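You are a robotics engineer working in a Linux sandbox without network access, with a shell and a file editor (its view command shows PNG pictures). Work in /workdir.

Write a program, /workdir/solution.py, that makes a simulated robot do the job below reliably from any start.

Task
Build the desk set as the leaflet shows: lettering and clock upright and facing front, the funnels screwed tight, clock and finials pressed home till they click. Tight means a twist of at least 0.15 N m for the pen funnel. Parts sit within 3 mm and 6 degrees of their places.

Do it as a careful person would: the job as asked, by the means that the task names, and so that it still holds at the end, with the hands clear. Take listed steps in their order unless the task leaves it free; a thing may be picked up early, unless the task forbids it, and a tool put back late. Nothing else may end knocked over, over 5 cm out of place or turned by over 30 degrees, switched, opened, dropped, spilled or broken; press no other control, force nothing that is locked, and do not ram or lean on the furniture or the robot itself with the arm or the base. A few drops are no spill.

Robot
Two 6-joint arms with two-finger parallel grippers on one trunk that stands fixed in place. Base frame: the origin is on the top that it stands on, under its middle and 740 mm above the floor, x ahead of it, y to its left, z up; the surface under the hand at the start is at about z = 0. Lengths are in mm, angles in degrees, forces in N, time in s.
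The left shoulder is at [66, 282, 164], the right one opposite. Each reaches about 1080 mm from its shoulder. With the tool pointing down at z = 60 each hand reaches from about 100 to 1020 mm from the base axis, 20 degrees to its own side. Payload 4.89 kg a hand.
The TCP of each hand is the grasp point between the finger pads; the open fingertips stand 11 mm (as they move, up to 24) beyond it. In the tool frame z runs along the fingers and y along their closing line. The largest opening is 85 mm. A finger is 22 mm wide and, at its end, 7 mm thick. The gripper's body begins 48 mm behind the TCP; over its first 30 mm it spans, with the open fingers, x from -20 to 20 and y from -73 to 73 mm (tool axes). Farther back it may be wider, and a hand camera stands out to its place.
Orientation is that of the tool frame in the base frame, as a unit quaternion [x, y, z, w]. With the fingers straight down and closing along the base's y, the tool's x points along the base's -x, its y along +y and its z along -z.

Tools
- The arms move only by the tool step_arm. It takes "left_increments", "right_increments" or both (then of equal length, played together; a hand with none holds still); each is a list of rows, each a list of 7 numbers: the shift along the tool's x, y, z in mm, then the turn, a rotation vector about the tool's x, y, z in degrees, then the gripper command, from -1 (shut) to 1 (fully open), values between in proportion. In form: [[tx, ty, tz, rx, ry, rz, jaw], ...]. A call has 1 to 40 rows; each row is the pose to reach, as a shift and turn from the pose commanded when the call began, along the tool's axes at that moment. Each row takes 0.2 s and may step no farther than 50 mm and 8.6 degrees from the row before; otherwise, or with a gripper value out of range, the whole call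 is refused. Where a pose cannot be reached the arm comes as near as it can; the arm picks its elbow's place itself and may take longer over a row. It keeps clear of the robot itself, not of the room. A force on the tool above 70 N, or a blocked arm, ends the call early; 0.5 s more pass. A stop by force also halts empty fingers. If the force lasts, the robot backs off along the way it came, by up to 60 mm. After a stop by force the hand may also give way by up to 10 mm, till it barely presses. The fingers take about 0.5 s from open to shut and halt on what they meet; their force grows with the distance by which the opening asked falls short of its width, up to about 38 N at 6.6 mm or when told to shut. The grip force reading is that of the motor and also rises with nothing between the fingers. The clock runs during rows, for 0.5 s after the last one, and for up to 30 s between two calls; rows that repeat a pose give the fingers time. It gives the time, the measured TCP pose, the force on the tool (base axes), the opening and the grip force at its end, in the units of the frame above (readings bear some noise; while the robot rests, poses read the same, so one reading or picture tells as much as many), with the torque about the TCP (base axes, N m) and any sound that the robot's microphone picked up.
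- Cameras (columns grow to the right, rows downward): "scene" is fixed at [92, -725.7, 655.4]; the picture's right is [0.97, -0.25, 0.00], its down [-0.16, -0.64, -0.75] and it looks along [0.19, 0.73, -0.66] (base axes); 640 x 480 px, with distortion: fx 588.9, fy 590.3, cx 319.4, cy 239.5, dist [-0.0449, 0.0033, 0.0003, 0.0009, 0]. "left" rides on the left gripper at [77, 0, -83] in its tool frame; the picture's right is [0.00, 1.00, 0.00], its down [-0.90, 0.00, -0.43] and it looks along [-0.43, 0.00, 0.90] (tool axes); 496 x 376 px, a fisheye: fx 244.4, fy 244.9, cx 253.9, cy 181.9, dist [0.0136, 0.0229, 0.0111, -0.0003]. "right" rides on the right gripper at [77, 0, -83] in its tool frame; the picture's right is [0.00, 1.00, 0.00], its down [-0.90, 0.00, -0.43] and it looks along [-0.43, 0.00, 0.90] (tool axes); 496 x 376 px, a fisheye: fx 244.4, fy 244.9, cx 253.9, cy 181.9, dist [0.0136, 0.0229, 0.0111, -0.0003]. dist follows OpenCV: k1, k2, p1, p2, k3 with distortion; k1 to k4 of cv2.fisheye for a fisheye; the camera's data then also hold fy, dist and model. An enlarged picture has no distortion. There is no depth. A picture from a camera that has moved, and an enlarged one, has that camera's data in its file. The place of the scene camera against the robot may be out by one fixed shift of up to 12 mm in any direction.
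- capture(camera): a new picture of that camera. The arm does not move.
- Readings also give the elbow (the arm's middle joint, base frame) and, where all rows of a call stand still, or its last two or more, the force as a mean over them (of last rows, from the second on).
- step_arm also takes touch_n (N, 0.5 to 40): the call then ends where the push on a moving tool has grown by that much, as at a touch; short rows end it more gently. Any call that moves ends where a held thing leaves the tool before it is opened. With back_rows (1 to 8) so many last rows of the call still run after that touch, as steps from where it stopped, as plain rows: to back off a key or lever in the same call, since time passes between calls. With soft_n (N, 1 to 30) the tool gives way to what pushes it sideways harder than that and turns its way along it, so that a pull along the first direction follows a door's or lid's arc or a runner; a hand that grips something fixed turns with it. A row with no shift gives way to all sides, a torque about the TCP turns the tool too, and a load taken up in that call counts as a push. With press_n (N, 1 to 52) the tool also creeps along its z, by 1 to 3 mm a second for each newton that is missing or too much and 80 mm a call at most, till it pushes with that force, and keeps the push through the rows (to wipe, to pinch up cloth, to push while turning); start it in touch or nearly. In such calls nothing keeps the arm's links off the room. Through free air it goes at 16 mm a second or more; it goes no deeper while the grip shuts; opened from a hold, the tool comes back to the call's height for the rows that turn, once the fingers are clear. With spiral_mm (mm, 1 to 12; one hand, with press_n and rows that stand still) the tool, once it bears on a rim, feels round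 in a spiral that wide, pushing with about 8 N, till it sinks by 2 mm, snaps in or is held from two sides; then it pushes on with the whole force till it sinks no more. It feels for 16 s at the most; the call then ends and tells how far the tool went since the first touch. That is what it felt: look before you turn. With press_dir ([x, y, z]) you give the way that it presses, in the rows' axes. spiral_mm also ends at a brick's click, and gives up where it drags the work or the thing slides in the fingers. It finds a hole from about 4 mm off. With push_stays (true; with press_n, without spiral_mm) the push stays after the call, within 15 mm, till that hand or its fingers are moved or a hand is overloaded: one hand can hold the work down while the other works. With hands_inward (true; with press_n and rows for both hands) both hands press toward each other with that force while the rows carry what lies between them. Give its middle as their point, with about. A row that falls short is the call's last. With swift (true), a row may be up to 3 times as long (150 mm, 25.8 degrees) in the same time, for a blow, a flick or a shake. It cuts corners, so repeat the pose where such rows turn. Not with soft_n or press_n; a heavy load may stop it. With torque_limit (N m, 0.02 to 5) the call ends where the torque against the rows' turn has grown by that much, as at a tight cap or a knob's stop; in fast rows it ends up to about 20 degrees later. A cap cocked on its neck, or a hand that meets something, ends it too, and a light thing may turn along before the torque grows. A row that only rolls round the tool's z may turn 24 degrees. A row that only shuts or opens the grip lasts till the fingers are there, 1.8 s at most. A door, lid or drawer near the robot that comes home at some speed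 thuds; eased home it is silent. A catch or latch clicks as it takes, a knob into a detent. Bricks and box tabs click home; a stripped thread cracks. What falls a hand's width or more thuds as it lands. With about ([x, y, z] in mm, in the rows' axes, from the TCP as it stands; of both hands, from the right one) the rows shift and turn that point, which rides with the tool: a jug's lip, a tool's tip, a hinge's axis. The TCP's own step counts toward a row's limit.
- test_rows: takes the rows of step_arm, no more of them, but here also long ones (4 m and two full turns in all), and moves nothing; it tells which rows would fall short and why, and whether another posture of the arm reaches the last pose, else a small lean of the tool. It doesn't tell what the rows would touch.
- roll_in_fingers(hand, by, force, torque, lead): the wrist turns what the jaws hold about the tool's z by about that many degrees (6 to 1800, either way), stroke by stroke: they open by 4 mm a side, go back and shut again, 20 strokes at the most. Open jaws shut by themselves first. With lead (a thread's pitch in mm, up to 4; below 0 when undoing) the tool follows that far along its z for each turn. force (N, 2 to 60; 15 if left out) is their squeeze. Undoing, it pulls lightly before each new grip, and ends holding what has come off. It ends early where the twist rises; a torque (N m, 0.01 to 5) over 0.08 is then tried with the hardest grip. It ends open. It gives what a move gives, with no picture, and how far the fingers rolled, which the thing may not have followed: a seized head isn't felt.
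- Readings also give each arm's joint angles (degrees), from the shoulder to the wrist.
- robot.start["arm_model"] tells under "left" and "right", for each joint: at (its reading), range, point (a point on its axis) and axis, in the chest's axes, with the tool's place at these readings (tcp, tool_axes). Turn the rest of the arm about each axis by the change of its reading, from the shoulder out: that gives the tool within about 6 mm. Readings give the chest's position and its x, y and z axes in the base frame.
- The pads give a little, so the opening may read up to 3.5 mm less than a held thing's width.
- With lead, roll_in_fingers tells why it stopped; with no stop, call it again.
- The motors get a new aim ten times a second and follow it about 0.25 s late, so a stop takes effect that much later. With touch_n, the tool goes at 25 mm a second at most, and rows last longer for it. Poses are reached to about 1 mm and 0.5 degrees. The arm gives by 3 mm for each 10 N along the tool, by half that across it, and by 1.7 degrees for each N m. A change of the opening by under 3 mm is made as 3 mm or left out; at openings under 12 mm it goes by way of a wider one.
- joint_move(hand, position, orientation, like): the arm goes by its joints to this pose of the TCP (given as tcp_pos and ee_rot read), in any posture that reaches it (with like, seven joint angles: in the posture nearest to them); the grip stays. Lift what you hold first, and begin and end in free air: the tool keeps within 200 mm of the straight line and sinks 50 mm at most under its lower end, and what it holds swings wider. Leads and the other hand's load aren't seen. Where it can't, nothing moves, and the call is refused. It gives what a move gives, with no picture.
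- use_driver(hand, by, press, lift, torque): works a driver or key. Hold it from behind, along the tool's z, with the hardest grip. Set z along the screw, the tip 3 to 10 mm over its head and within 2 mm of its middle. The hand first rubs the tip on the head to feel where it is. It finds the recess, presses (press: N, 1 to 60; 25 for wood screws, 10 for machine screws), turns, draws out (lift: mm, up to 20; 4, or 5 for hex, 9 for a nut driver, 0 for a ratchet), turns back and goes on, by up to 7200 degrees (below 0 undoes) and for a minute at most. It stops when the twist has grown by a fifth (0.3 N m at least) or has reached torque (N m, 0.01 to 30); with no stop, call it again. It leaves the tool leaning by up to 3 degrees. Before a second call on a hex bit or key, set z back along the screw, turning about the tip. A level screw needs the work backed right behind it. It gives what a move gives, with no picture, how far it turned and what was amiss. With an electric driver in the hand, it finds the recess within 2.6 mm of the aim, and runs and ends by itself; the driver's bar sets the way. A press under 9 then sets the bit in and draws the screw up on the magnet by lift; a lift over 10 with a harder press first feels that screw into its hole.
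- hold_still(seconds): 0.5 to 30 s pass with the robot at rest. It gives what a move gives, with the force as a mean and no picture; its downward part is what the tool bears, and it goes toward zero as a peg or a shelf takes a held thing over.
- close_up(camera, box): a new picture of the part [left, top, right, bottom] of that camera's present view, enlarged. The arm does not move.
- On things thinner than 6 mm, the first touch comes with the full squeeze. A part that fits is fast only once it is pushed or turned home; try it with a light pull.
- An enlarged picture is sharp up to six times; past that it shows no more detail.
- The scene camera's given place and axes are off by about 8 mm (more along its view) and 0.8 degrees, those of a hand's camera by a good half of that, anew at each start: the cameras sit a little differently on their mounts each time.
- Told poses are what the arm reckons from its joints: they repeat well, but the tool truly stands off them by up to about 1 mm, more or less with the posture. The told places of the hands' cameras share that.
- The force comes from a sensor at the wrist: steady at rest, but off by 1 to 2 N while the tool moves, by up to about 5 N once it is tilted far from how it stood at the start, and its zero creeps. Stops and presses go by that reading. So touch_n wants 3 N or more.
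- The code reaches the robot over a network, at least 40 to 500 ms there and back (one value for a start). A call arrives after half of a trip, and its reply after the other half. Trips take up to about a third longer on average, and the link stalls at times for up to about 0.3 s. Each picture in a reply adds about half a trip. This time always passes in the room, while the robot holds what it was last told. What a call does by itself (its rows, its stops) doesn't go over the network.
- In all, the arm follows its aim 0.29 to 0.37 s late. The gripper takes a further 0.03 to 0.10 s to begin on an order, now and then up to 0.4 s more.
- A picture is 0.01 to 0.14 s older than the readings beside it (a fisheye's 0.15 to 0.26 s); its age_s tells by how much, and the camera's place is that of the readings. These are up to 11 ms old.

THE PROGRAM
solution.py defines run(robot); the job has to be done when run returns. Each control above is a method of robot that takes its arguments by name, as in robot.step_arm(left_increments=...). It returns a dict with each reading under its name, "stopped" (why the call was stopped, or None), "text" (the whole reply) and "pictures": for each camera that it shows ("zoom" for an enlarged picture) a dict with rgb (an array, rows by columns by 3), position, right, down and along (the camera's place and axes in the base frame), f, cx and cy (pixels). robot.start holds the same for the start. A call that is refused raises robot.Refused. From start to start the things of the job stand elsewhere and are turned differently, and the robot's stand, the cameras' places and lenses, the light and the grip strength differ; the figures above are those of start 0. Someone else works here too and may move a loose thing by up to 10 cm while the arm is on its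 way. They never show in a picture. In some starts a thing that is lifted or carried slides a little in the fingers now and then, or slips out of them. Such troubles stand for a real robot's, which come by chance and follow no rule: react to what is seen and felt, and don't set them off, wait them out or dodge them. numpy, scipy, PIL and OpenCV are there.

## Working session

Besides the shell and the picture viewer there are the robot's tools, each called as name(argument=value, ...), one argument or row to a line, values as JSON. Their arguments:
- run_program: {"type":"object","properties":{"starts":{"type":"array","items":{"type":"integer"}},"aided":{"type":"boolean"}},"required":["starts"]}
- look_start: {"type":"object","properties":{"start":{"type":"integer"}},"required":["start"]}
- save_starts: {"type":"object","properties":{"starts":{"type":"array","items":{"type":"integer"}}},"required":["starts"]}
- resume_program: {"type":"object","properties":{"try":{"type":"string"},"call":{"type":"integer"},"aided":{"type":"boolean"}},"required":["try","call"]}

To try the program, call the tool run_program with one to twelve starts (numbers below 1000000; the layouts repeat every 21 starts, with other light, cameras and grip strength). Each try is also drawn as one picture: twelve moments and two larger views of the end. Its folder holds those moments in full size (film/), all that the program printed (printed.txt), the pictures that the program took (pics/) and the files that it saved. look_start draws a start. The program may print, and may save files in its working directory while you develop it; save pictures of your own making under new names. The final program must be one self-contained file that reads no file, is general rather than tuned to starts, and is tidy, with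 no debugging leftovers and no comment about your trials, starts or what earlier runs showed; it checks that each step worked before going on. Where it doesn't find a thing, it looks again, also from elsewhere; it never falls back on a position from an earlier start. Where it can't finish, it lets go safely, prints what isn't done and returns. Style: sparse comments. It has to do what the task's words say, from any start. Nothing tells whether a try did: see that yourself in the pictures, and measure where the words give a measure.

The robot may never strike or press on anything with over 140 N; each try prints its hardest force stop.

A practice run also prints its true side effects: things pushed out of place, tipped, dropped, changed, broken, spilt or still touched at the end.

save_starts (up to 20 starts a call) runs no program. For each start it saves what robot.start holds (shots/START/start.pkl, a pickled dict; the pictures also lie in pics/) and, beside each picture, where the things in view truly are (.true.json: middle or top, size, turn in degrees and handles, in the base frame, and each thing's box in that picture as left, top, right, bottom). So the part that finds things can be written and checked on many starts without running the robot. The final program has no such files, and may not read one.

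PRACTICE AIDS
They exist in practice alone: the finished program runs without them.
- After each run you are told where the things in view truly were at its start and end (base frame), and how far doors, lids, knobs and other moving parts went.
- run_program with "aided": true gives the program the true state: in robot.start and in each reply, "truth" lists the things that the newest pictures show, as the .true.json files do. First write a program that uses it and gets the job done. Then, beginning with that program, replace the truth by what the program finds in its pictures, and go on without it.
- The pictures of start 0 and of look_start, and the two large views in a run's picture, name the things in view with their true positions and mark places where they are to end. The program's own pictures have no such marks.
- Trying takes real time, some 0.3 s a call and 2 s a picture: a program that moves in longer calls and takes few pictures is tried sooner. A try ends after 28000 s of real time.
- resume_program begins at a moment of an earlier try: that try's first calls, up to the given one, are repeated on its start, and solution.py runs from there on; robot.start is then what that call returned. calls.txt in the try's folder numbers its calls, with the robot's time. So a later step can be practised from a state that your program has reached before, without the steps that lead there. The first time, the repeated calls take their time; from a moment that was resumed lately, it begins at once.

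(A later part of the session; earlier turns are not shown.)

```bash
cd /workdir && cat dev/p3_view.py dev/p4_kinds.py
```

```text
# ---------------------------------------------------------------- pictures

PLAIN, GOLD, WOOD, RED, GREEN, DARK, PALE, SLATE = range(8)


def ramp(value, low, high):
    return np.clip((value - low) / (high - low), 0, 1)


def table_colour(views):
    """The colour of the bare table, which fills most of these views."""
    pixels = np.vstack([v.rgb[::6, ::6].reshape(-1, 3) for v in views]).astype(float) + 1
    light = pixels.sum(1)
    pixels = pixels[light > np.percentile(light, 45)]
    return np.median(pixels / pixels[:, 1:2], axis=0) * np.median(pixels[:, 1])


class View:
    """An enlarged, undistorted picture with the pose of the tool that took it."""

    def __init__(self, picture, hand):
        self.rgb, self.f = picture['rgb'], picture['f']
        self.centre = np.array([picture['cx'], picture['cy']])
        axes = Rotation.from_matrix(np.c_[picture['right'], picture['down'], picture['along']]).as_matrix()
        told = frame(picture['position'], axes)
        hand.mounts.append(untwist(inv(hand.T @ LENS) @ told))
        self.tool = told @ inv(LENS @ twist(np.mean(hand.mounts[:18], axis=0)))
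        self.hand, self.width = hand, hand.width
        self.masks = {}

    @property
    def camera(self):
        return self.tool @ self.hand.lens

    def project(self, points, camera=None):
        c = apply(inv(self.camera if camera is None else camera), points)
        return self.centre + self.f * c[..., :2] / np.maximum(c[..., 2:], 1.0)

    def rays(self, uv):
        d = (np.asarray(uv, float) - self.centre) / self.f
        return unit(np.concatenate([d, np.ones(d.shape[:-1] + (1,))], -1) @ self.camera[:3, :3].T)

    def on_level(self, uv, z):
        d, o = self.rays(uv), self.camera[:3, 3]
        return o + d * (z - o[2]) / np.minimum(d[..., 2:], -1e-3)

    def scale(self, point):
        """Pixels to the millimetre at this point."""
        return self.f / max(apply(inv(self.camera), point)[2], 20)

    def shows(self, point, margin=0):
        uv = self.project(point)
        return np.all((uv > margin) & (uv < np.array(self.rgb.shape[1::-1]) - margin))

    @property
    def balanced(self):
        if 'rgb' not in self.masks:
            self.masks['rgb'] = cv2.GaussianBlur(self.rgb / self.hand.white, (0, 0), 0.8).astype(np.float32)
        return self.masks['rgb']

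    def mask(self, colour):
        """How much each pixel looks like this colour, from 0 to 255."""
        if colour not in self.masks:
            r, g, b = np.moveaxis(self.balanced + 0.05, 2, 0)
            warm, yellow, light = np.log(r / g), np.log(g / b), np.maximum(r, g) - 0.05
            gold = ramp(yellow - 1.3 * np.maximum(np.abs(warm - 0.07) - 0.07, 0), 0.07, 0.22)
            soft = {GOLD: gold,
                    WOOD: ramp(warm, 0.06, 0.17) * ramp(yellow, 0.01, 0.08) * (1 - gold),
                    RED: ramp(warm - yellow, 0.3, 0.65),
                    GREEN: ramp(-warm, 0.08, 0.24) * ramp(yellow, -0.02, 0.06),
                    DARK: ramp(-np.log(light + 0.02), 0.95, 1.35) * ramp(np.abs(warm), 0.3, 0.15),
                    PALE: ramp(np.minimum(g, b), 0.55, 0.95) * ramp(yellow, 0.3, 0.15),
                    SLATE: ramp(-yellow, 0.025, 0.065) * ramp(light, 0.95, 0.75) * ramp(np.abs(warm), 0.2, 0.12)}
            self.masks.update({k: np.uint8(255 * m) for k, m in soft.items()})
        return self.masks[colour]

    @property
    def fingers(self):
        if 'fingers' not in self.masks:
            self.masks['fingers'] = cover = np.zeros(self.rgb.shape[:2], np.uint8)
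            spheres = carried(self.tool, finger_beads(self.width))
            for uv, bead in zip(self.project(spheres[:, :3]), spheres):
                cv2.circle(cover, np.int32(uv).tolist(), int((bead[3] + 1.2) * self.scale(bead[:3])), 1, -1)
        return self.masks['fingers']


def snap(hand, points=None, box=None):
    """Takes a close-up that holds all the points, or the given box of the hand camera's picture."""
    optics = hand.optics
    rows, columns = optics['rgb'].shape[:2]
    if box is None:
        c = apply(inv(hand.T @ hand.lens), points)
        angle = np.arctan2(np.hypot(c[:, 0], c[:, 1]), c[:, 2])
        angle = angle * (1 + sum(k * angle ** (2 * i + 2) for i, k in enumerate(optics['dist'])))
        uv = [optics['cx'], optics['cy']] + optics['f'] * angle[:, None] * unit(c[:, :2])
        half = min(max(np.ptp(uv, axis=0).max() / 2, 36), rows / 2 - 1)
        middle = np.clip((uv.min(0) + uv.max(0)) / 2, half, [columns - 1 - half, rows - 1 - half])
        box = np.r_[middle - half, middle + half]
    picture = hand.robot.close_up(camera=hand.name, box=[int(v) for v in box])['pictures']['zoom']
    return View(picture, hand)


# ---------------------------------------------------------------- the things
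# A part's origin is the middle of its foot, z is up and -y is its front. The clock's z points out of its dial.

class Piece:
    """A convex part of a thing, or with a face a flat patch. Higher layers are drawn later; marks tell twin poses apart."""

    def __init__(self, colour, points, layer=0, face=None, trust=1.0, against=None, mark=False):
        self.colour, self.points, self.layer, self.face = colour, np.array(points, float), layer, face
        self.middle, self.trust, self.against, self.mark = self.points.mean(0), trust, against, mark


def lathe(*profile, sides=40):
    rim = np.array([heading(a) for a in np.arange(sides) * 360 / sides])
    return np.vstack([r * rim + z * Z for r, z in profile])


def ball(radius, z):
    return lathe(*[(radius * np.cos(a), z + radius * np.sin(a)) for a in np.linspace(-1.5, 1.5, 17)], sides=28)


def cuboid(low, high):
    return np.unique(np.array(list(itertools.product(*zip(low, high))), float), axis=0)


def plate(x, y, z, half_x, half_y):
    return cuboid((x - half_x, y - half_y, z), (x + half_x, y + half_y, z))


RELEASE = 9


class Grip:
    """The tool's pose in a part's frame: the fingers close across the point, and their tips stand beyond it."""

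    def __init__(self, point, width, beyond, roll, tilt=0, aside=0.0, cost=0.0):
        self.tool = frame(point) @ turn(Z, roll) @ turn(Y, tilt) @ DOWN @ shift(aside, 0, beyond - tip(width))
        self.point, self.width, self.cost = np.array(point, float), width, cost
        self.release = width + min(RELEASE, 2 * width)


def corner_grip(z, width, roll, tilt, cost=0.0):
    """A slanting grip whose pads reach down the part's axis to this height with a corner."""
    return Grip(z * Z, width, 0, roll, tilt, 11 * np.sign(tilt), cost)


def placed(T, grips):
    for grip in grips:
        grip.tool, grip.point = T @ grip.tool, apply(T, grip.point)
    return grips


def upended(height, grips):
    return placed(shift(z=height) @ turn(Y, 180), grips)


def slantwise(width, heights, depths, rolls=(0, 180, 10, 190, -10, 170), cost=0.0):
    """Grips that suit a part both lying and standing: the pads' corners reach so deep past its axis when it lies."""
    return [Grip(z * Z - np.sign(tilt) * depth * heading(roll), width, 0, roll, tilt, -11 * np.sign(tilt),
                 cost + abs(z - heights[0]) / 3 + 2 * (depths[0] - depth) + abs(wrap(roll, 90)))
            for z in heights for depth in depths for roll in rolls for tilt in (35, 45, 55, -35, -45)]


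def crosswise(width, heights, depths, rolls=(0, 180, 10, 190, -10, 170)):
    """Grips that carry a lying part as it lies."""
    return [Grip((0, 0, z), width, beyond, roll, side * tilt,
                 cost=abs(z - heights[0]) / 2 + 2 * (depths[0] - beyond) + abs(wrap(roll, 90)) / 2 + abs(tilt - 90) / 4)
            for z in heights for beyond in depths for roll in rolls for side in (1, -1) for tilt in (90, 70, 110, 130)]


def leaning(z, width, tilts):
    """Grips on a standing round part that has no room straight above it."""
    return [corner_grip(z, width, roll, tilt, abs(tilt) / 5) for roll in range(0, 360, 20) for tilt in tilts]


def endwise(middle, length, depths):
    """Grips on both ends of a lying part."""
    return placed(shift(z=middle) @ turn(Y, 90),
                  [corner_grip(-depth, length, roll, tilt, 15 - depth + abs(tilt) / 5)
                   for depth in depths for roll in (90, 270) for tilt in (0, 20, -20, 35, -35, 50, -50)])


class Kind:
    """What a thing looks like, the room it takes, how it may rest, and how it is held to fit it or to turn it."""

    def __init__(self, name, colours, pieces, blocks=None, ups=(Z,), twins=(), grips=(), turning=(), fixture=False):
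        self.name, self.colours, self.pieces, self.fixture = name, colours, pieces, fixture
        self.points = np.vstack([p.points for p in pieces])
        self.low, self.high = self.points.min(0), self.points.max(0)
        self.middle, self.radius = (self.low + self.high) / 2, np.linalg.norm(self.high - self.low) / 2
        self.blocks = blocks or [block(self.low, self.high)]
        self.round = len(self.blocks[0][1]) == 2
        self.rests = [self.resting(unit(np.array(up, float))) for up in ups]
        self.twins = [frame(self.middle) @ R @ frame(-self.middle) for R in (np.eye(4), *twins)]
        self.grips, self.turning = list(grips), list(turning)
        grid = [np.linspace(a + 2, b - 2, int((b - a) / 14) + 2) for a, b in zip(self.low, self.high)]
        self.beads = np.array([(*p, 2.0) for p in itertools.product(*grid)])

    def resting(self, up):
        """The pose on the level z = 0 with this direction of the part upward and its middle over the origin."""
        R = turn(unit(np.cross(up, Z)) if abs(up[2]) < 0.999 else Y, angle_between(up, Z))
        return moved(R, np.r_[-apply(R, self.middle)[:2], -apply(R, self.points)[:, 2].min()])


class Thing:
    def __init__(self, kind, T, sunk=-50.0, seat=None):
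        self.kind, self.T, self.sunk, self.seat = kind, T, sunk, seat
        self.holder, self.settled, self.oriented, self.fitted = None, False, False, False

    @property
    def pieces(self):
        return [piece for piece in self.kind.pieces if self.oriented or not piece.mark]

    @property
    def middle(self):
        return apply(self.T, self.kind.middle)

    @property
    def pivot(self):
        """The point about which the part may lean: between the pads, or in the hole that it stands in."""
        if self.holder:
            return self.holder.held.point
        depth = self.sunk - self.T[2, 3]
        return Z * depth / 2 if depth > 0 else self.kind.middle

    def pose_in(self, view):
        return view.tool @ self.holder.held.pose if self.holder is view.hand else self.T

    def middle_in(self, view):
        return apply(self.pose_in(view), self.kind.middle)

    def blocks(self):
        return [(self.T @ T, half) for T, half in self.kind.blocks]


def socket(x, y, half_x, half_y):
    return [Piece(GOLD, plate(x, y, TOP, half_x + 1.15, half_y + 1.15), 1, Z),
            Piece(PLAIN, plate(x, y, TOP, half_x, half_y), 2, Z, against=GOLD)]


def slab(half_x, half_y, top):
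    return [Piece(SLATE, cuboid((-half_x, -half_y, 0), (half_x, half_y, top)), trust=0.5),
            Piece(SLATE, plate(0, 0, top, half_x, half_y), 1, Z)]


TOP, STUD_TOP = 22.0, 39.0
CASE_AT, PILLARS_AT, STUDS_AT = (0, 26), [(-46, -34), (46, -34)], [(-88, 18), (88, 18)]
RACK_TOP, BOARD_TOP = 36.0, 12.0
ANY_ROLL, SQUARE = range(0, 360, 15), range(0, 360, 90)
HALF_TURNS = [turn(axis, 180) for axis in (X, Y, Z)]

FRAMES = socket(*CASE_AT, 29.4, 12.4) + socket(*PILLARS_AT[0], 8.17, 8.17) + socket(*PILLARS_AT[1], 8.17, 8.17)
SOCKETS = Kind('sockets', (GOLD, None), FRAMES)
BASE = Kind('base', (GREEN, None),
            [Piece(GREEN, cuboid((-120, -58, 0), (120, 58, TOP)), trust=0.3), *FRAMES,
             *[Piece(PLAIN, lathe((3, TOP), (3, 37.8), (1.8, STUD_TOP)) + (*at, 0), 3, against=GREEN) for at in STUDS_AT]],
            [block((-120, -58, 0), (120, 58, TOP)), *[rod(3, TOP, STUD_TOP, *at) for at in STUDS_AT]], fixture=True)
RACK = Kind('rack', (SLATE, None), slab(55, 100, RACK_TOP), fixture=True)
BOARD = Kind('board', (SLATE, None), slab(55, 100, BOARD_TOP),
             [block((-55, -100, 0), (55, 100, BOARD_TOP)),
              *[rod(2.5, 0, top, x, y) for x in (-28, 28) for y, top in ((-70, 17), (0, 20), (70, 22))]], fixture=True)
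NEXT_DOOR = Kind("neighbour's work", (SLATE, None), slab(105, 50, 37),
                 [block((-120, -58, 0), (120, 70, 38)), block((-110, -38, 0), (110, 70, 120)), block((-130, 55, 0), (200, 600, 170)),
                  block((-25, -45, 0), (310, 600, 12), shift(150) @ turn(Y, -60)), block((230, -45, 0), (400, 600, 200))],
                 fixture=True)
LEAFLET = Kind('leaflet', (GREEN, None),
               [Piece(GREEN, apply(shift(y=-96.5) @ turn(X, 60), cuboid((58.5, 15.3, 0), (196.7, 81.9, 0))))],
               [block((-213, 0, -12), (213, 310, 3), shift(y=-96.5) @ turn(X, 60)),
                block((-213, -35, 0), (213, 100, 105)), block((-213, 20, 0), (213, 100, 205))], fixture=True)

RECESS = shift(0, -11, 60) @ turn(X, 90)
CASE = Kind('clock case', (WOOD, None),
            [Piece(WOOD, cuboid((-28, -11, 0), (28, 11, 88))),
             Piece(WOOD, apply(RECESS, lathe((19.6, 0))), 1, -Y, mark=True)],
            ups=(-Y, Z, X), twins=HALF_TURNS,
            grips=[Grip((0, 0, 66), 56, 6, roll) for roll in (90, 270)],
            turning=slantwise(56, (56,), (9.8,), (90, 270)) + upended(88, slantwise(56, (56,), (9.8,), (90, 270)))
            + crosswise(56, (44, 28, 60), (7,), (90, 270)) + slantwise(22, (56,), (21,), (0, 180)))
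CLOCK = Kind('clock', (GOLD, PALE),
             [Piece(DARK, lathe((17.5, 0), (18.5, 1), (18.5, 7.5)), trust=0.3),
              Piece(GOLD, lathe((22.5, 7.5), (22.5, 14.8), (21, 17))),
              Piece(PALE, lathe((19, 17)), 1, Z, against=GOLD),
              Piece(RED, [(0, 9.9, 17), (-3, 17.1, 17), (3, 17.1, 17)], 2, Z, trust=2, mark=True)],
             [rod(22.5, 0, 17)],
             grips=[corner_grip(8.8, 45, 90 + roll, tilt, abs(tilt - 50) / 5 + abs(roll) / 4)
                    for roll in (0, 22, -22, 45, -45, 58, -58) for tilt in (35, 42, 50, 57, 63)],
             turning=[Grip((0, 0, 12), 45, 8, roll) for roll in ANY_ROLL] + leaning(2, 45, (20, -20, 35)))
CLOCK_IN_CASE = shift(0, -3.5, 60) @ turn(X, 90)
CASED_CLOCK = Kind('cased clock', (WOOD, PALE),
                   [CASE.pieces[0], *[Piece(p.colour, apply(CLOCK_IN_CASE, p.points), p.layer, -Y if p.layer else None, against=p.against)
                                      for p in CLOCK.pieces[1:]]],
                   CASE.blocks + [(CLOCK_IN_CASE @ T, half) for T, half in CLOCK.blocks], ups=(-Y, Z, X), grips=CASE.grips,
                   turning=[grip for grip in CASE.turning if grip.width > 45])
PILLAR = Kind('pillar', (GOLD, None),
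              [Piece(GOLD, cuboid((-6.9, -6.9, 0), (6.9, 6.9, 52))),
               Piece(GOLD, plate(4.95, 0, 52, 1.95, 1.38), 1, Z, mark=True),
               Piece(GOLD, cuboid((6.9, -1.38, 17), (6.9, 1.38, 52)), 1, X, trust=0.5, mark=True),
               Piece(GOLD, lathe((2.8, 52), (2.8, 56.2), (1.55, 58)), 2)],
              [block((-7, -7, 0), (7, 7, 52)), rod(2.8, 52, 58)],
              ups=(Z, X), twins=[turn(Z, a) for a in (90, 180, 270)],
              grips=[Grip((0, 0, 42), 14, 10, roll, cost=2 * (roll % 180 > 0)) for roll in SQUARE],
              turning=slantwise(14, (36,), (6,), SQUARE) + crosswise(14, (27, 14, 40), (5,), SQUARE))
SIGN = Kind('sign', (DARK, None),
            [Piece(PLAIN, cuboid((-42.5, -1, 0), (42.5, 1, 34))),
             Piece(DARK, cuboid((-42.5, -1, 0), (42.5, -1, 34)), 1, -Y),
             Piece(PLAIN, plate(0, 0, 34, 42.5, 1), 2, Z)],
            ups=(-Y,), twins=[turn(Z, 180)],
            grips=[Grip((0, 0, 29), 2, 6, roll) for roll in (0, 180)])
FINIAL = Kind('finial', (GOLD, None),
              [Piece(GOLD, lathe((8, 0), (8, 8.85), (3.6, 11.3))), Piece(GOLD, ball(7.45, 17.4))],
              [rod(8, 0, 25)], ups=(Z, (1, 0, -0.05)),
              grips=[Grip((0, 0, 6), 16, 4, roll) for roll in ANY_ROLL],
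              turning=slantwise(16, (16.5, 19), (6.6, 5)) + crosswise(16, (11, 3, 20), (5.5, 2.5))
              + endwise(12.4, 25, (6, 3)) + leaning(1, 16, (20, -20, 35)))
ROSETTE = Kind('rosette', (GOLD, None),
               [Piece(GOLD, lathe((16, 0), (16, 6), (10, 8), (3.5, 9))), Piece(GOLD, lathe((3.46, 9)), 1, Z, trust=0.5)],
               [rod(16, 0, 9)], ups=(Z, (0.67, 0, 0.74)),
               grips=[Grip((0, 0, 4), 32, 3, roll) for roll in ANY_ROLL],
               turning=leaning(0.7, 32, (15, -15, 30, -30, 42, -42)))
FUNNEL = Kind('funnel', (DARK, GOLD),
              [Piece(DARK, lathe((9.1, 0), (11.6, 55.2))), Piece(GOLD, lathe((12.25, 55.2), (12.25, 60))),
               Piece(DARK, lathe((10.55, 60)), 1, Z, against=GOLD)],
              [rod(12, 0, 60)], ups=(Z, (1, 0, 0.045), (1, 0, 0.3), (1, 0, -0.2)),
              grips=[Grip((0, 0, 50), 24, 12, roll) for roll in ANY_ROLL],
              turning=slantwise(22, (44, 54, 32), (9, 5.5)) + crosswise(22, (36, 48, 22, 12), (7, 3.5))
              + endwise(30, 60, (7.5, 3)) + leaning(37, 24, (20, -20, 35)))
PEN = Kind('pen', (RED, None),
           [Piece(GOLD, lathe((0.6, 0), (4.4, 14))), Piece(RED, lathe((4.4, 14), (5.2, 30), (5.2, 68))),
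            Piece(GOLD, lathe((5.7, 68), (5.7, 72.5))), Piece(RED, lathe((5.2, 72.5), (2.7, 148), (1.2, 150)))],
           [rod(5.7, 0, 150)], ups=((1, 0, 0.0),),
           grips=[Grip((0, 0, 112), 8, 12, roll) for roll in ANY_ROLL] + slantwise(10, (96,), (4.2,), (0, 180), 20),
           turning=crosswise(11, (70, 45, 95), (4,)))
```

```bash
cd /workdir && cat dev/p4_sight.py dev/p4_tfind.py
```

```text
# ---------------------------------------------------------------- fitting outlines

HIDDEN, OWN = 255, 16


def sketch(view, camera, T, pieces, sunk):
    """The pieces' outlines in a view, in drawing order, as (piece, corners in the room, corners in the picture)."""
    eye, drawn = apply(inv(T), camera[:3, 3]), []
    for piece in sorted(pieces, key=lambda p: (p.layer, -np.linalg.norm(p.middle - eye))):
        if piece.face is not None and unit(eye - piece.middle) @ piece.face < 0.04:
            continue
        points = apply(T, piece.points)
        if points[:, 2].max() > sunk:
            points[:, 2] = np.maximum(points[:, 2], sunk)
            uv = np.clip(view.project(points, camera), -6000, 6000)
            hull = cv2.convexHull(np.float32(uv), returnPoints=False)[:, 0]
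            drawn.append((piece, points[hull], uv[hull]))
    return drawn


def paint(canvas, uv, value, origin=0):
    cv2.fillConvexPoly(canvas, np.int32(np.round((uv - origin) * 8)), int(value), cv2.LINE_8, 3)


def backdrop(view, thing, others):
    """The colours of other things behind this one, and where something stands before it."""
    behind = np.zeros(view.rgb.shape[:2], np.uint8)
    before = np.zeros_like(behind) if thing and thing.holder is view.hand else view.fingers.copy()
    eye = view.camera[:3, 3]
    depth = np.linalg.norm(thing.middle - eye) if thing and not thing.kind.fixture else np.inf
    for other in others:
        if other is not thing and not other.kind.fixture and view.shows(other.middle_in(view), -300):
            nearer = np.linalg.norm(other.middle_in(view) - eye) < depth
            for piece, _, uv in sketch(view, view.camera, other.pose_in(view), other.pieces, other.sunk):
                paint(*((before, uv, 1) if nearer else (behind, uv, piece.colour)))
    return behind, cv2.dilate(before, np.ones((5, 5), np.uint8))


def outline(view, camera, T, thing, scene):
    """Points on each piece's visible edges: in the room, in the picture, their normals, and if the colour ends there."""
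    drawn = sketch(view, camera, T, thing.pieces, thing.sunk)
    canvas, colours = scene[0].copy(), np.arange(256)
    for k, (piece, _, uv) in enumerate(drawn):
        paint(canvas, uv, OWN + k)
        colours[OWN + k] = piece.colour
    canvas[scene[1] > 0] = HIDDEN
    canvas = np.pad(canvas[4:-4, 4:-4], 4, constant_values=HIDDEN)
    found = []
    for k, (piece, points, uv) in enumerate(drawn):
        sides = np.roll(uv, -1, 0) - uv
        ends = np.r_[0, np.cumsum(np.linalg.norm(sides, axis=1))]
        if ends[-1] < 12:
            continue
        count = int(np.clip(ends[-1] / 6, 16, 240))
        along = (np.arange(count) + 0.5) * ends[-1] / count
        side = np.searchsorted(ends, along) - 1
        share = ((along - ends[side]) / np.diff(ends)[side])[:, None]
        P = points[side] + share * (np.roll(points, -1, 0) - points)[side]
        at, normal = view.project(P, camera), unit(sides[side][:, ::-1] * [1, -1])
        normal *= np.sign(dot(normal, at - uv.mean(0)))
        inner, outer = (canvas[tuple(np.clip(np.round(at + s * normal).astype(int), 0, len(canvas) - 1).T[::-1])]
                        for s in (-1.4, 1.8))
        border = colours[outer] != piece.colour
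        keep = (inner == OWN + k) & (outer < OWN + k) & (P[:, 2] > thing.sunk + 0.3)
        keep &= border | (piece.colour == PLAIN) | (piece.face is not None)
        if keep.any():
            found.append((piece, P[keep], at[keep], normal[keep], border[keep]))
    return found


def find_edges(view, piece, at, normal, border, reach):
    """For each point, the way in pixels to the edge along its normal, and how surely it is that edge."""
    half = int(np.ceil(reach)) + 4
    steps = np.arange(-half, half + 1.0)
    u, v = np.float32(at.T[:, :, None] + normal.T[:, :, None] * steps)
    colour = cv2.remap(view.balanced, u, v, cv2.INTER_LINEAR, borderMode=cv2.BORDER_REPLICATE)
    slope = np.linalg.norm(colour[:, 4:-2] - colour[:, 2:-4], axis=2)
    sure = ramp(slope, 0.015, 0.06)
    if piece.colour != PLAIN or piece.against:
        like = cv2.remap(view.mask(piece.against or piece.colour), u, v, cv2.INTER_LINEAR, borderMode=cv2.BORDER_REPLICATE)
        like = like / (-255 if piece.against else 255)
        drop = np.maximum(like[:, :-6] - like[:, 6:], like[:, 1:-5] - like[:, 5:-1])
        sure = sure * np.where(border[:, None] | bool(piece.against), np.clip(2 * drop + 0.1, 0.02, 1), 1)
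    score = np.sqrt(slope) * sure * np.exp(-0.7 * (steps[3:-3] / max(reach, 2)) ** 2)
    rows, best = np.arange(len(at)), np.clip(score.argmax(1), 1, score.shape[1] - 2)
    for _ in range(2):
        best = np.clip(best + np.argmax([slope[rows, best + d] for d in (-1, 0, 1)], 0) - 1, 1, score.shape[1] - 2)
    a, b, c = (slope[rows, best + d] for d in (-1, 0, 1))
    return steps[3 + best] + np.clip(0.5 * (c - a) / np.maximum(2 * b - a - c, 1e-6), -1, 1), sure[rows, best]


def fit(thing, views, spread, others=(), reaches=(5, 3, 1.5, 0.8, 0.6), axes=np.eye(3), loose=0.25):
    """The pose that lays the thing's edges on those in the views, and the share of edges that were found.

    spread tells how far the pose may be from the thing's present one (three shifts and three turns about the axes).
    loose is how far each view but the last may be off. In each view the outline may also be a little fat or lean.
    """
    T, centre = thing.T.copy(), thing.pivot
    scenes = [backdrop(v, thing, others) for v in views]
    both = np.kron(np.eye(2), axes)
    give = np.array([[loose, loose, 0.12]] * (len(views) - 1) + [[0.05, 0.05, 0.12]])
    prior = np.diag(np.r_[np.zeros(6), give.ravel() ** -2.0])
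    prior[:6, :6] = both @ np.diag(np.array(spread, float) ** -2) @ both.T
    slips, shares = np.zeros((len(views), 3)), []
    for reach in reaches:
        middle = apply(T, centre)
        H, shares = prior.copy(), []
        g = -prior @ np.r_[middle - apply(thing.T, centre), rotvec(T @ inv(thing.T)), slips.ravel()]
        for k, view in enumerate(views):
            across = np.linalg.svd(unit(middle - view.camera[:3, 3])[None])[2][1:]
            camera, scale = moved(view.camera, -slips[k, :2] @ across), view.scale(middle)
            rows = []
            for piece, P, at, normal, border in outline(view, camera, T, thing, scenes[k]):
                way, sure = find_edges(view, piece, at, normal, border, max(reach * scale, 2))
                m = np.c_[normal, -dot(normal, at - view.centre) / view.f] @ camera[:3, :3].T
                fat = np.full(len(P), 1.0 if piece.face is None else 0.0)
                error = way * apply(inv(camera), P)[:, 2] / view.f - fat * slips[k, 2]
                rows.append(np.c_[m, np.radians(np.cross(P - middle, m)), m @ across.T, fat, error, sure, 0 * fat + piece.trust])
            if not rows:
                continue
            rows = np.vstack(rows)
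            J, (error, sure, trust) = rows[:, :9], rows[:, 9:].T
            noise = 0.07 + 0.35 / scale
            weight = trust * sure / (1 + (error / max(0.45 * reach, 2 * noise)) ** 2) * min(1, 25 / len(rows)) / noise ** 2
            own = np.r_[0:6, 6 + 3 * k:9 + 3 * k]
            H[np.ix_(own, own)] += J.T @ (J * weight[:, None])
            g[own] += J.T @ (weight * error)
            shares.append(np.average((sure > 0.35) * (np.abs(error) < 0.2 + 1.3 / scale), weights=trust) * min(1, len(rows) / 12))
        step = np.linalg.solve(H, g)
        T = frame(middle + step[:3]) @ turn(step[3:6], 1) @ frame(-middle) @ T
        slips += step[6:].reshape(-1, 3)
    return T, float(np.mean(sorted(shares)[len(shares) // 3:])) if shares else 0.0


def stencil(view, thing, T, scene=None):
    """Weights that pick out the thing's main colour at this pose: their corner, the weights, and the colours drawn."""
    drawn = sketch(view, view.camera, T, thing.pieces, thing.sunk)
    corners = np.vstack([uv for _, _, uv in drawn])
    rim = int(np.clip(2.0 * view.scale(T[:3, 3]), 2, 8))
    low = np.clip(corners.min(0) - rim - 2, 0, len(view.rgb)).astype(int)
    high = np.clip(corners.max(0) + rim + 3, 0, len(view.rgb)).astype(int)
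    if np.prod(high - low) < 0.6 * np.prod(np.ptp(corners, axis=0)) + 20:
        return None
    window = np.s_[low[1]:high[1], low[0]:high[0]]
    canvas = np.zeros(high[::-1] - low[::-1], np.uint8) if scene is None else scene[0][window].copy()
    for piece, _, uv in drawn:
        paint(canvas, uv, OWN + piece.colour, low)
    key = thing.kind.colours[0]
    whole = np.count_nonzero(canvas == OWN + key)
    if scene is not None:
        canvas[scene[1][window] > 0] = HIDDEN
    inside = canvas == OWN + key
    if np.count_nonzero(inside) < max(0.4 * whole, 8):
        return None
    border = cv2.dilate(np.uint8(inside), np.ones((2 * rim + 1,) * 2, np.uint8)).astype(bool)
    border &= (canvas % OWN != key) & (canvas != HIDDEN) & (canvas != OWN + PLAIN)
    return window, np.float32(inside / inside.sum() - border / max(border.sum(), 1)) / 255, canvas


def cover(view, thing, T, scene=None):
    """How well the thing's colours at this pose fill their places in the view and end there; None if it is out of sight."""
    found = stencil(view, thing, T, scene)
    if found is None:
        return None
    window, weights, canvas = found
    key, second = thing.kind.colours
    score = float(np.sum(view.mask(key)[window] * weights))
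    if second and np.any(canvas == OWN + second):
        score *= 0.3 + 0.7 * ramp(view.mask(second)[window][canvas == OWN + second].mean(), 30, 170)
    return score


def sampled(layer, view, T, points):
    """A layer of the view at rows of points on a part."""
    return cv2.remap(layer, np.float32(view.project(apply(T, points))), None, cv2.INTER_LINEAR)


def mark_seen(kind, T, view):
    """How much the view speaks for (above zero) or against the part's mark being where this pose puts it."""
    light = np.log(0.1 + view.balanced[..., 1])
    if kind is PILLAR:
        inside, outside = sampled(light, view, T, [[(r, side * y, 52) for r in np.linspace(3.8, 6.2, 6) for side in (1, -1)]
                                                   for y in (0.85, 1.95)])
        return 3 * abs(np.mean(outside - inside))
    facing = ramp(-unit(apply(inv(T), view.camera[:3, 3]) - kind.middle)[1], 0.15, 0.35)
    if kind is CASE:
        spokes = [[r * heading(a) for r in np.linspace(16, 23, 15)] for a in ANY_ROLL]
        seen = np.median(np.ptp(sampled(light, view, T @ RECESS, spokes), axis=1)) / 0.22
    else:
        letters = [[(x, -1, z) for x in np.linspace(-30, 30, 90)] for z in np.linspace(14, 22, 8)]
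        seen = sampled(view.mask(GOLD), view, T, letters).mean() / 20
    return 1.5 * facing * min(seen - 1, 1)


def calibrate(hand, base, views):
    """Finds where the hand's camera truly sits from its views of the base's sockets; returns the base's pose."""
    corners = np.vstack([p.points for p in FRAMES[::2]])
    seen = []
    for view in views:
        marks = Thing(SOCKETS, base.T)
        marks.T = fit(marks, [view], (9, 9, 5, 0.3, 0.3, 2), reaches=(10, 8, 5, 3, 1.5))[0]
        T, share = fit(marks, [view], (5, 5, 5, 2, 2, 2), reaches=(1.5, 1, 0.6, 0.6))
        if share > 0.6:
            seen.append((view, view.project(apply(T, corners))))
    if len(seen) < 4:
        raise Trouble(f'the {hand.name} camera does not see the sockets well enough')
    spread = np.r_[50, 50, 0.7, 0.15, 0.15, 10, 4, 4, 4, 0.5, 0.5, 0.5, np.tile([0.15, 0.15, 0.15, 0.06, 0.06, 0.06], len(seen))]
    level = upright(base.T[:3, 3] * [1, 1, 0], yaw_of(base.T))

    def errors(x):
        points, lens = apply(level @ twist(x[:6]), corners), LENS @ twist(x[6:12])
        return np.concatenate([x / spread] + [(v.project(points, v.tool @ twist(off) @ lens) - uv).ravel() / 0.12
                                              for (v, uv), off in zip(seen, x[12:].reshape(-1, 6))])

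    x = least_squares(errors, np.zeros(len(spread)), max_nfev=12).x
    hand.lens = LENS @ twist(x[6:12])
    return level @ twist(x[:6])


# ---------------------------------------------------------------- finding things

CELL, MARGIN = 4.0, 50
PLAN = np.stack(np.meshgrid(np.arange(-56, 700, CELL), np.arange(-720, 720, CELL), [0.0], indexing='ij'), -1)[:, :, 0]
LEVEL = (8, 8, 1, 0.3, 0.3, 6)
WIDE = (14, 10, 7, 5, 3, 2, 1.5)


def from_above(views, layer, z):
    """The mean over all views of one of their layers, laid out on the plan at height z."""
    total, seen = np.zeros((2,) + PLAN.shape[:2], np.float32)
    for view in views:
        uv = np.float32(view.project(PLAN + z * Z))
        weight = cv2.remap(np.float32(view.fingers == 0), uv, None, cv2.INTER_NEAREST)
        total += weight * cv2.remap(np.float32(layer(view)), uv, None, cv2.INTER_LINEAR)
        seen += weight
    return total / np.maximum(seen, 1)


def oblongs(plan, half_x, half_y, count):
    """The places and turns at which the plan holds an oblong of this size, best first."""
    steps = np.arange(-36, 37) * CELL
    around = np.stack(np.meshgrid(steps, steps, [0.0], indexing='ij'), -1)[:, :, 0]
    scores = []
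    for yaw in range(0, 180, 5):
        out = (np.abs(apply(turn(Z, -yaw), around)[..., :2]) - (half_x, half_y)).max(-1)
        inside, border = out < 0, (out > 2) & (out < 16)
        scores.append(cv2.filter2D(plan, -1, np.float32(inside / inside.sum() - border / border.sum()), borderType=cv2.BORDER_CONSTANT))
    yaws, best, found = 5 * np.argmax(scores, 0), np.max(scores, 0) / 255, []
    for _ in range(count):
        at = np.unravel_index(best.argmax(), best.shape)
        found.append((float(best[at]), upright(PLAN[at], yaws[at])))
        best[(np.abs(apply(inv(found[-1][1]), PLAN)[..., :2]) < (half_x + 45, half_y + 45)).all(-1)] = -1
    return found


def best_views(views, point, count):
    def worth(view):
        return view.scale(point) * unit(view.camera[:3, 3] - point)[2] * (0.2 + view.shows(point, 60))

    return sorted([v for v in views if v.shows(point, 8)], key=worth)[-count:]


def agreement(thing, views, scenes=None):
    """The mean cover in the views that show the thing, without the worst third."""
    scores = [cover(v, thing, thing.T, scenes and scenes[v]) for v in best_views(views, thing.middle, 6)]
    scores = sorted(s for s in scores if s is not None)
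    return float(np.mean(scores[len(scores) // 3:])) * (1 if len(scores) > 1 or len(views) < 2 else 0.75) if scores else 0.0


def laid_on(thing, views, spread=LEVEL, reaches=WIDE, others=()):
    """Fits the thing to survey views; returns the share of its edges that were found."""
    chosen = best_views(views, thing.middle, 4)
    if not chosen:
        return 0.0
    thing.T, share = fit(thing, chosen, spread, others, reaches, loose=1.0)
    if thing.kind.fixture:
        thing.T = upright(thing.T[:3, 3] * [1, 1, 0], yaw_of(thing.T))
    return share


def find_base(views, known):
    """The base's pose; a base that is known already is not taken to have been turned round."""
    score, T = oblongs(from_above(views, lambda v: v.mask(GREEN), 18), 120, 58, 1)[0]
    if score < (0.15 if known else 0.3):
        return None
    ways = [Thing(BASE, T @ turn(Z, a)) for a in (0, 180)]
    if known:
        ways = [max(ways, key=lambda way: way.T[:3, 0] @ known.T[:3, 0]), Thing(BASE, known.T)]
    shares = [laid_on(base, views) for base in ways]
    marks = [fit(Thing(SOCKETS, b.T), best_views(views, b.middle, 4), LEVEL, reaches=(6, 4, 3, 2, 1), loose=3)[1] for b in ways]
    return ways[int(np.argmax(np.add(marks, shares)))].T


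def find_leaflet(views, base):
    plan = from_above(views, lambda v: v.mask(GREEN), 42)
    plan[(np.abs(apply(inv(base.T), PLAN)[..., :2]) < (150, 90)).all(-1)] = 0
    best = 0.35, None
    for _, T in oblongs(plan, 69, 17, 3):
        T = T @ turn(Z, 180 * (T[:3, 1] @ T[:3, 3] < 0))
        leaflet = Thing(LEAFLET, T @ frame(-LEAFLET.middle * [1, 1, 0]))
        best = max(best, (laid_on(leaflet, views) * min(1, 2 * agreement(leaflet, views)), leaflet), key=lambda b: b[0])
    return best[1]


def rack_load(rack, views):
    """The parts that stand in the rack's holes, each with its score."""
    homes = [(PILLAR, (x, -75, 22)) for x in (-28, 28)] + [(PEN, (x, 75, 6)) for x in (-28, 28)]
    load = [Thing(kind, rack.T @ frame(at), RACK_TOP, rack) for kind, at in homes]
    for thing in load:
        lean = 3 if thing.kind is PEN else 0.3
        laid_on(thing, views, (5, 5, 0.3, lean, lean, 0.3), WIDE[1:])
    return [(agreement(thing, views), thing) for thing in load]


def find_stands(views, known):
    """The rack with its load, the board and the neighbours' racks: all are slate blocks of much the same size."""
    def as_before(kind, T):
        return sum(t.T[:3, 0] @ T[:3, 0] for t in known if t.kind is kind and np.linalg.norm((t.T - T)[:3, 3]) < 115)

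    racks, boards, found = [], [], []
    for score, T in oblongs(from_above(views, lambda v: v.mask(SLATE), 24), 55, 100, 6):
        if score > 0.27 and np.linalg.norm(T[:3, 3]) > 90:
            rack, board = Thing(RACK, T), Thing(BOARD, T)
            laid_on(rack, views)
            boards.append((laid_on(board, views) * score + abs(as_before(BOARD, T)) / 2, T, board))
            for way in (Thing(RACK, rack.T @ turn(Z, a)) for a in (0, 180)):
                load = rack_load(way, views)
                parts = [Thing(SIGN, way.T @ shift(z=24), RACK_TOP, way)] + [thing for seen, thing in load if seen > 0.3]
                racks.append((np.mean([seen for seen, _ in load]) + as_before(RACK, way.T) / 2, T, way, *parts))
    for options in racks, boards:
        worth, T, *things = max(options, key=lambda option: option[0], default=(0, None))
        if worth > 0.3:
            found += things
            boards[:] = [option for option in boards if option[1] is not T]
    return found + [Thing(NEXT_DOOR, shift(*T[:2, 3]) @ np.diag([1, np.sign(T[1, 3]), 1, 1])) for _, T, _ in boards]


def support(things, point):
    """The height of what lies under a point, and the fixture that it belongs to."""
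    for thing in things:
        if thing.kind in (BASE, RACK, BOARD):
            T, half = thing.blocks()[0]
            if np.all(np.abs(apply(inv(T), point)[:2]) < half[:2] + 2):
                return 2 * half[2], thing
    return 0.0, None


def guesses_at(kind, view, uv, things):
    """Ways in which a thing of this kind may rest so that its middle shows at this pixel."""
    for level in (0.0, BOARD_TOP, TOP, RACK_TOP):
        for rest in kind.rests:
            middle = view.on_level(uv, level + apply(rest, kind.middle)[2])
            if any(support(things, middle + reach * heading(a))[0] == level for reach, a in ((0, 0), *zip([18] * 4, (0, 90, 180, 270)))):
                spun = kind.round and abs(rest[2, 2]) > 0.99
                for yaw in (0,) if spun else range(0, 180 if kind is CASE else 360, 20 if kind.radius < 30 else 12):
                    yield upright(np.r_[middle[:2], level], yaw) @ rest


def centred(view, like, thing, T, scene):
    """Slides the pose level to where it covers its colour best; returns the cover and the pose."""
    found = stencil(view, thing, T, scene)
    if found is None:
        return 0.0, T
    middle = apply(T, thing.kind.middle)
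    reach = int(min(min(thing.kind.radius, 20) * 0.6 * view.scale(middle), MARGIN))
    window = tuple(slice(side.start + MARGIN - reach, side.stop + MARGIN + reach) for side in found[0])
    _, score, _, best = cv2.minMaxLoc(cv2.matchTemplate(like[window], found[1], cv2.TM_CCORR))
    return score, moved(T, view.on_level(view.project(middle) + best - reach, middle[2]) - middle)


def barred(things, point):
    """Whether no part of the set can be at this point."""
    blocks = [b for t in things if t.kind in (LEAFLET, NEXT_DOOR) for b in t.blocks()] + TRUNK
    inside = np.all((point > PLAN[0, 0] - 10)[:2] & (point < PLAN[-1, -1])[:2])
    behind = any(abs(x) < 235 and y > -98 for x, y, _ in (apply(inv(t.T), point) for t in things if t.kind is LEAFLET))
    return behind or not inside or block_gap(blocks, np.r_[point, 0.0][None]) < 2


def candidates(kind, views, things):
    """Things of this kind that the views may show besides the known ones, each with its score."""
    sockets = [Thing(SOCKETS, t.T) for t in things if t.kind is BASE]
    scenes = {view: backdrop(view, None, things + sockets) for view in views}
    likes = {view: view.mask(kind.colours[0]) * (scenes[view][1] == 0) for view in views}
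    size = np.prod(np.sort(kind.high - kind.low)[1:])
    patches = []
    for view in views:
        like = cv2.morphologyEx(np.uint8(likes[view] > 110), cv2.MORPH_CLOSE, np.ones((3, 3)))
        _, _, stats, centres = cv2.connectedComponentsWithStats(like)
        for (*_, area), uv in zip(stats[1:], centres[1:]):
            point, steep = view.on_level(uv, 15), -view.rays(uv)[2]
            if steep > 0.5 and 0.08 < area / view.scale(point) ** 2 / size < 3 and not barred(things, point):
                patches.append((steep * view.scale(point) * (0.3 + view.shows(point, 30)), view, uv))
    found, probe = [], Thing(kind, np.eye(4))
    for _, view, uv in sorted(patches, key=lambda p: -p[0]):
        if sum(np.linalg.norm(view.project(t.middle) - uv) < 0.4 * kind.radius * view.scale(t.middle) for _, t in found) > 2:
            continue
        like = np.pad(np.float32(likes[view]), MARGIN)
        tried = sorted((centred(view, like, probe, T, scenes[view]) for T in guesses_at(kind, view, uv, things)), key=lambda g: -g[0])
        scored = [(agreement(t, views, scenes), t) for t in (Thing(kind, T) for score, T in tried[:8] if score > 0.3)]
        for score, thing in sorted(scored, key=lambda s: -s[0])[:2]:
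            if score > 0.2:
                flat = np.abs(thing.T[2, :3]).max() > 0.9999
                share = laid_on(thing, views, (4, 4, 1, 1, 1, 10) if flat else (4, 4, 3, 8, 8, 10), (4, 3, 2, 1.5, 1), things)
                found.append((agreement(thing, views, scenes) * (0.5 + 0.5 * share), thing))
    return found


def doubts(thing, mirages):
    """How often a closer look has not found such a thing there."""
    return sum(old.kind is thing.kind and np.linalg.norm(old.middle - thing.middle) < 15 for old in mirages)


def find_parts(wanted, views, things, mirages):
    """Finds as many of the wanted kinds (a list, with repeats) as the views show; finds that proved false rank last."""
    wanted, found = list(wanted), []
    scored = [c for kind in dict.fromkeys(wanted) for c in candidates(kind, views, things)]
    for score, thing in sorted(scored, key=lambda c: doubts(c[1], mirages) - c[0]):
        taken = block_gap([b for t in found for b in t.blocks()], np.r_[thing.middle, 0.0][None]) < 3
        if score > 0.3 + 0.15 * doubts(thing, mirages) and thing.kind in wanted and not taken and not barred(things, thing.middle):
            thing.seat = support(things, thing.middle)[1]
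            wanted.remove(thing.kind)
            found.append(thing)
    return found


def settle(thing, things):
    """Sets a pose that is nearly a plain rest exactly so; of a lying round thing it turns the x axis upward."""
    kind, middle = thing.kind, thing.middle
    R = thing.T[:3, :3]
    if kind.round and abs(R[2, 2]) < 0.95:
        y = unit(np.cross(R[:, 2], Z))
        R = np.c_[np.cross(y, R[:, 2]), y, R[:, 2]]
    thing.T = frame(middle - R @ kind.middle, R)
    level = support(things, middle)[0]
    for rest, twin in itertools.product(kind.rests[:3 if kind is CASE else 2 - (kind is ROSETTE)], kind.twins):
        up = R @ (rest @ twin)[2, :3]
        height = level + apply(rest, kind.middle)[2]
        if angle_between(up, Z) < 5 and abs(middle[2] - height) < 2.5:
            R = turn(unit(np.cross(up, Z)), angle_between(up, Z))[:3, :3] @ R
            thing.T = frame(np.r_[middle[:2], height] - R @ kind.middle, R)
            return True
    return False


def orient_board(things):
    """The board's short pegs are at the finials' end."""
    for board in [t for t in things if t.kind is BOARD]:
        ends = [apply(inv(board.T), t.middle)[1] * (1 if t.kind is FUNNEL else -1) for t in things
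                if t.kind in (FINIAL, FUNNEL) and support(things, t.middle)[1] is board]
        board.T = board.T @ turn(Z, 180 * (sum(ends) < 0))
```

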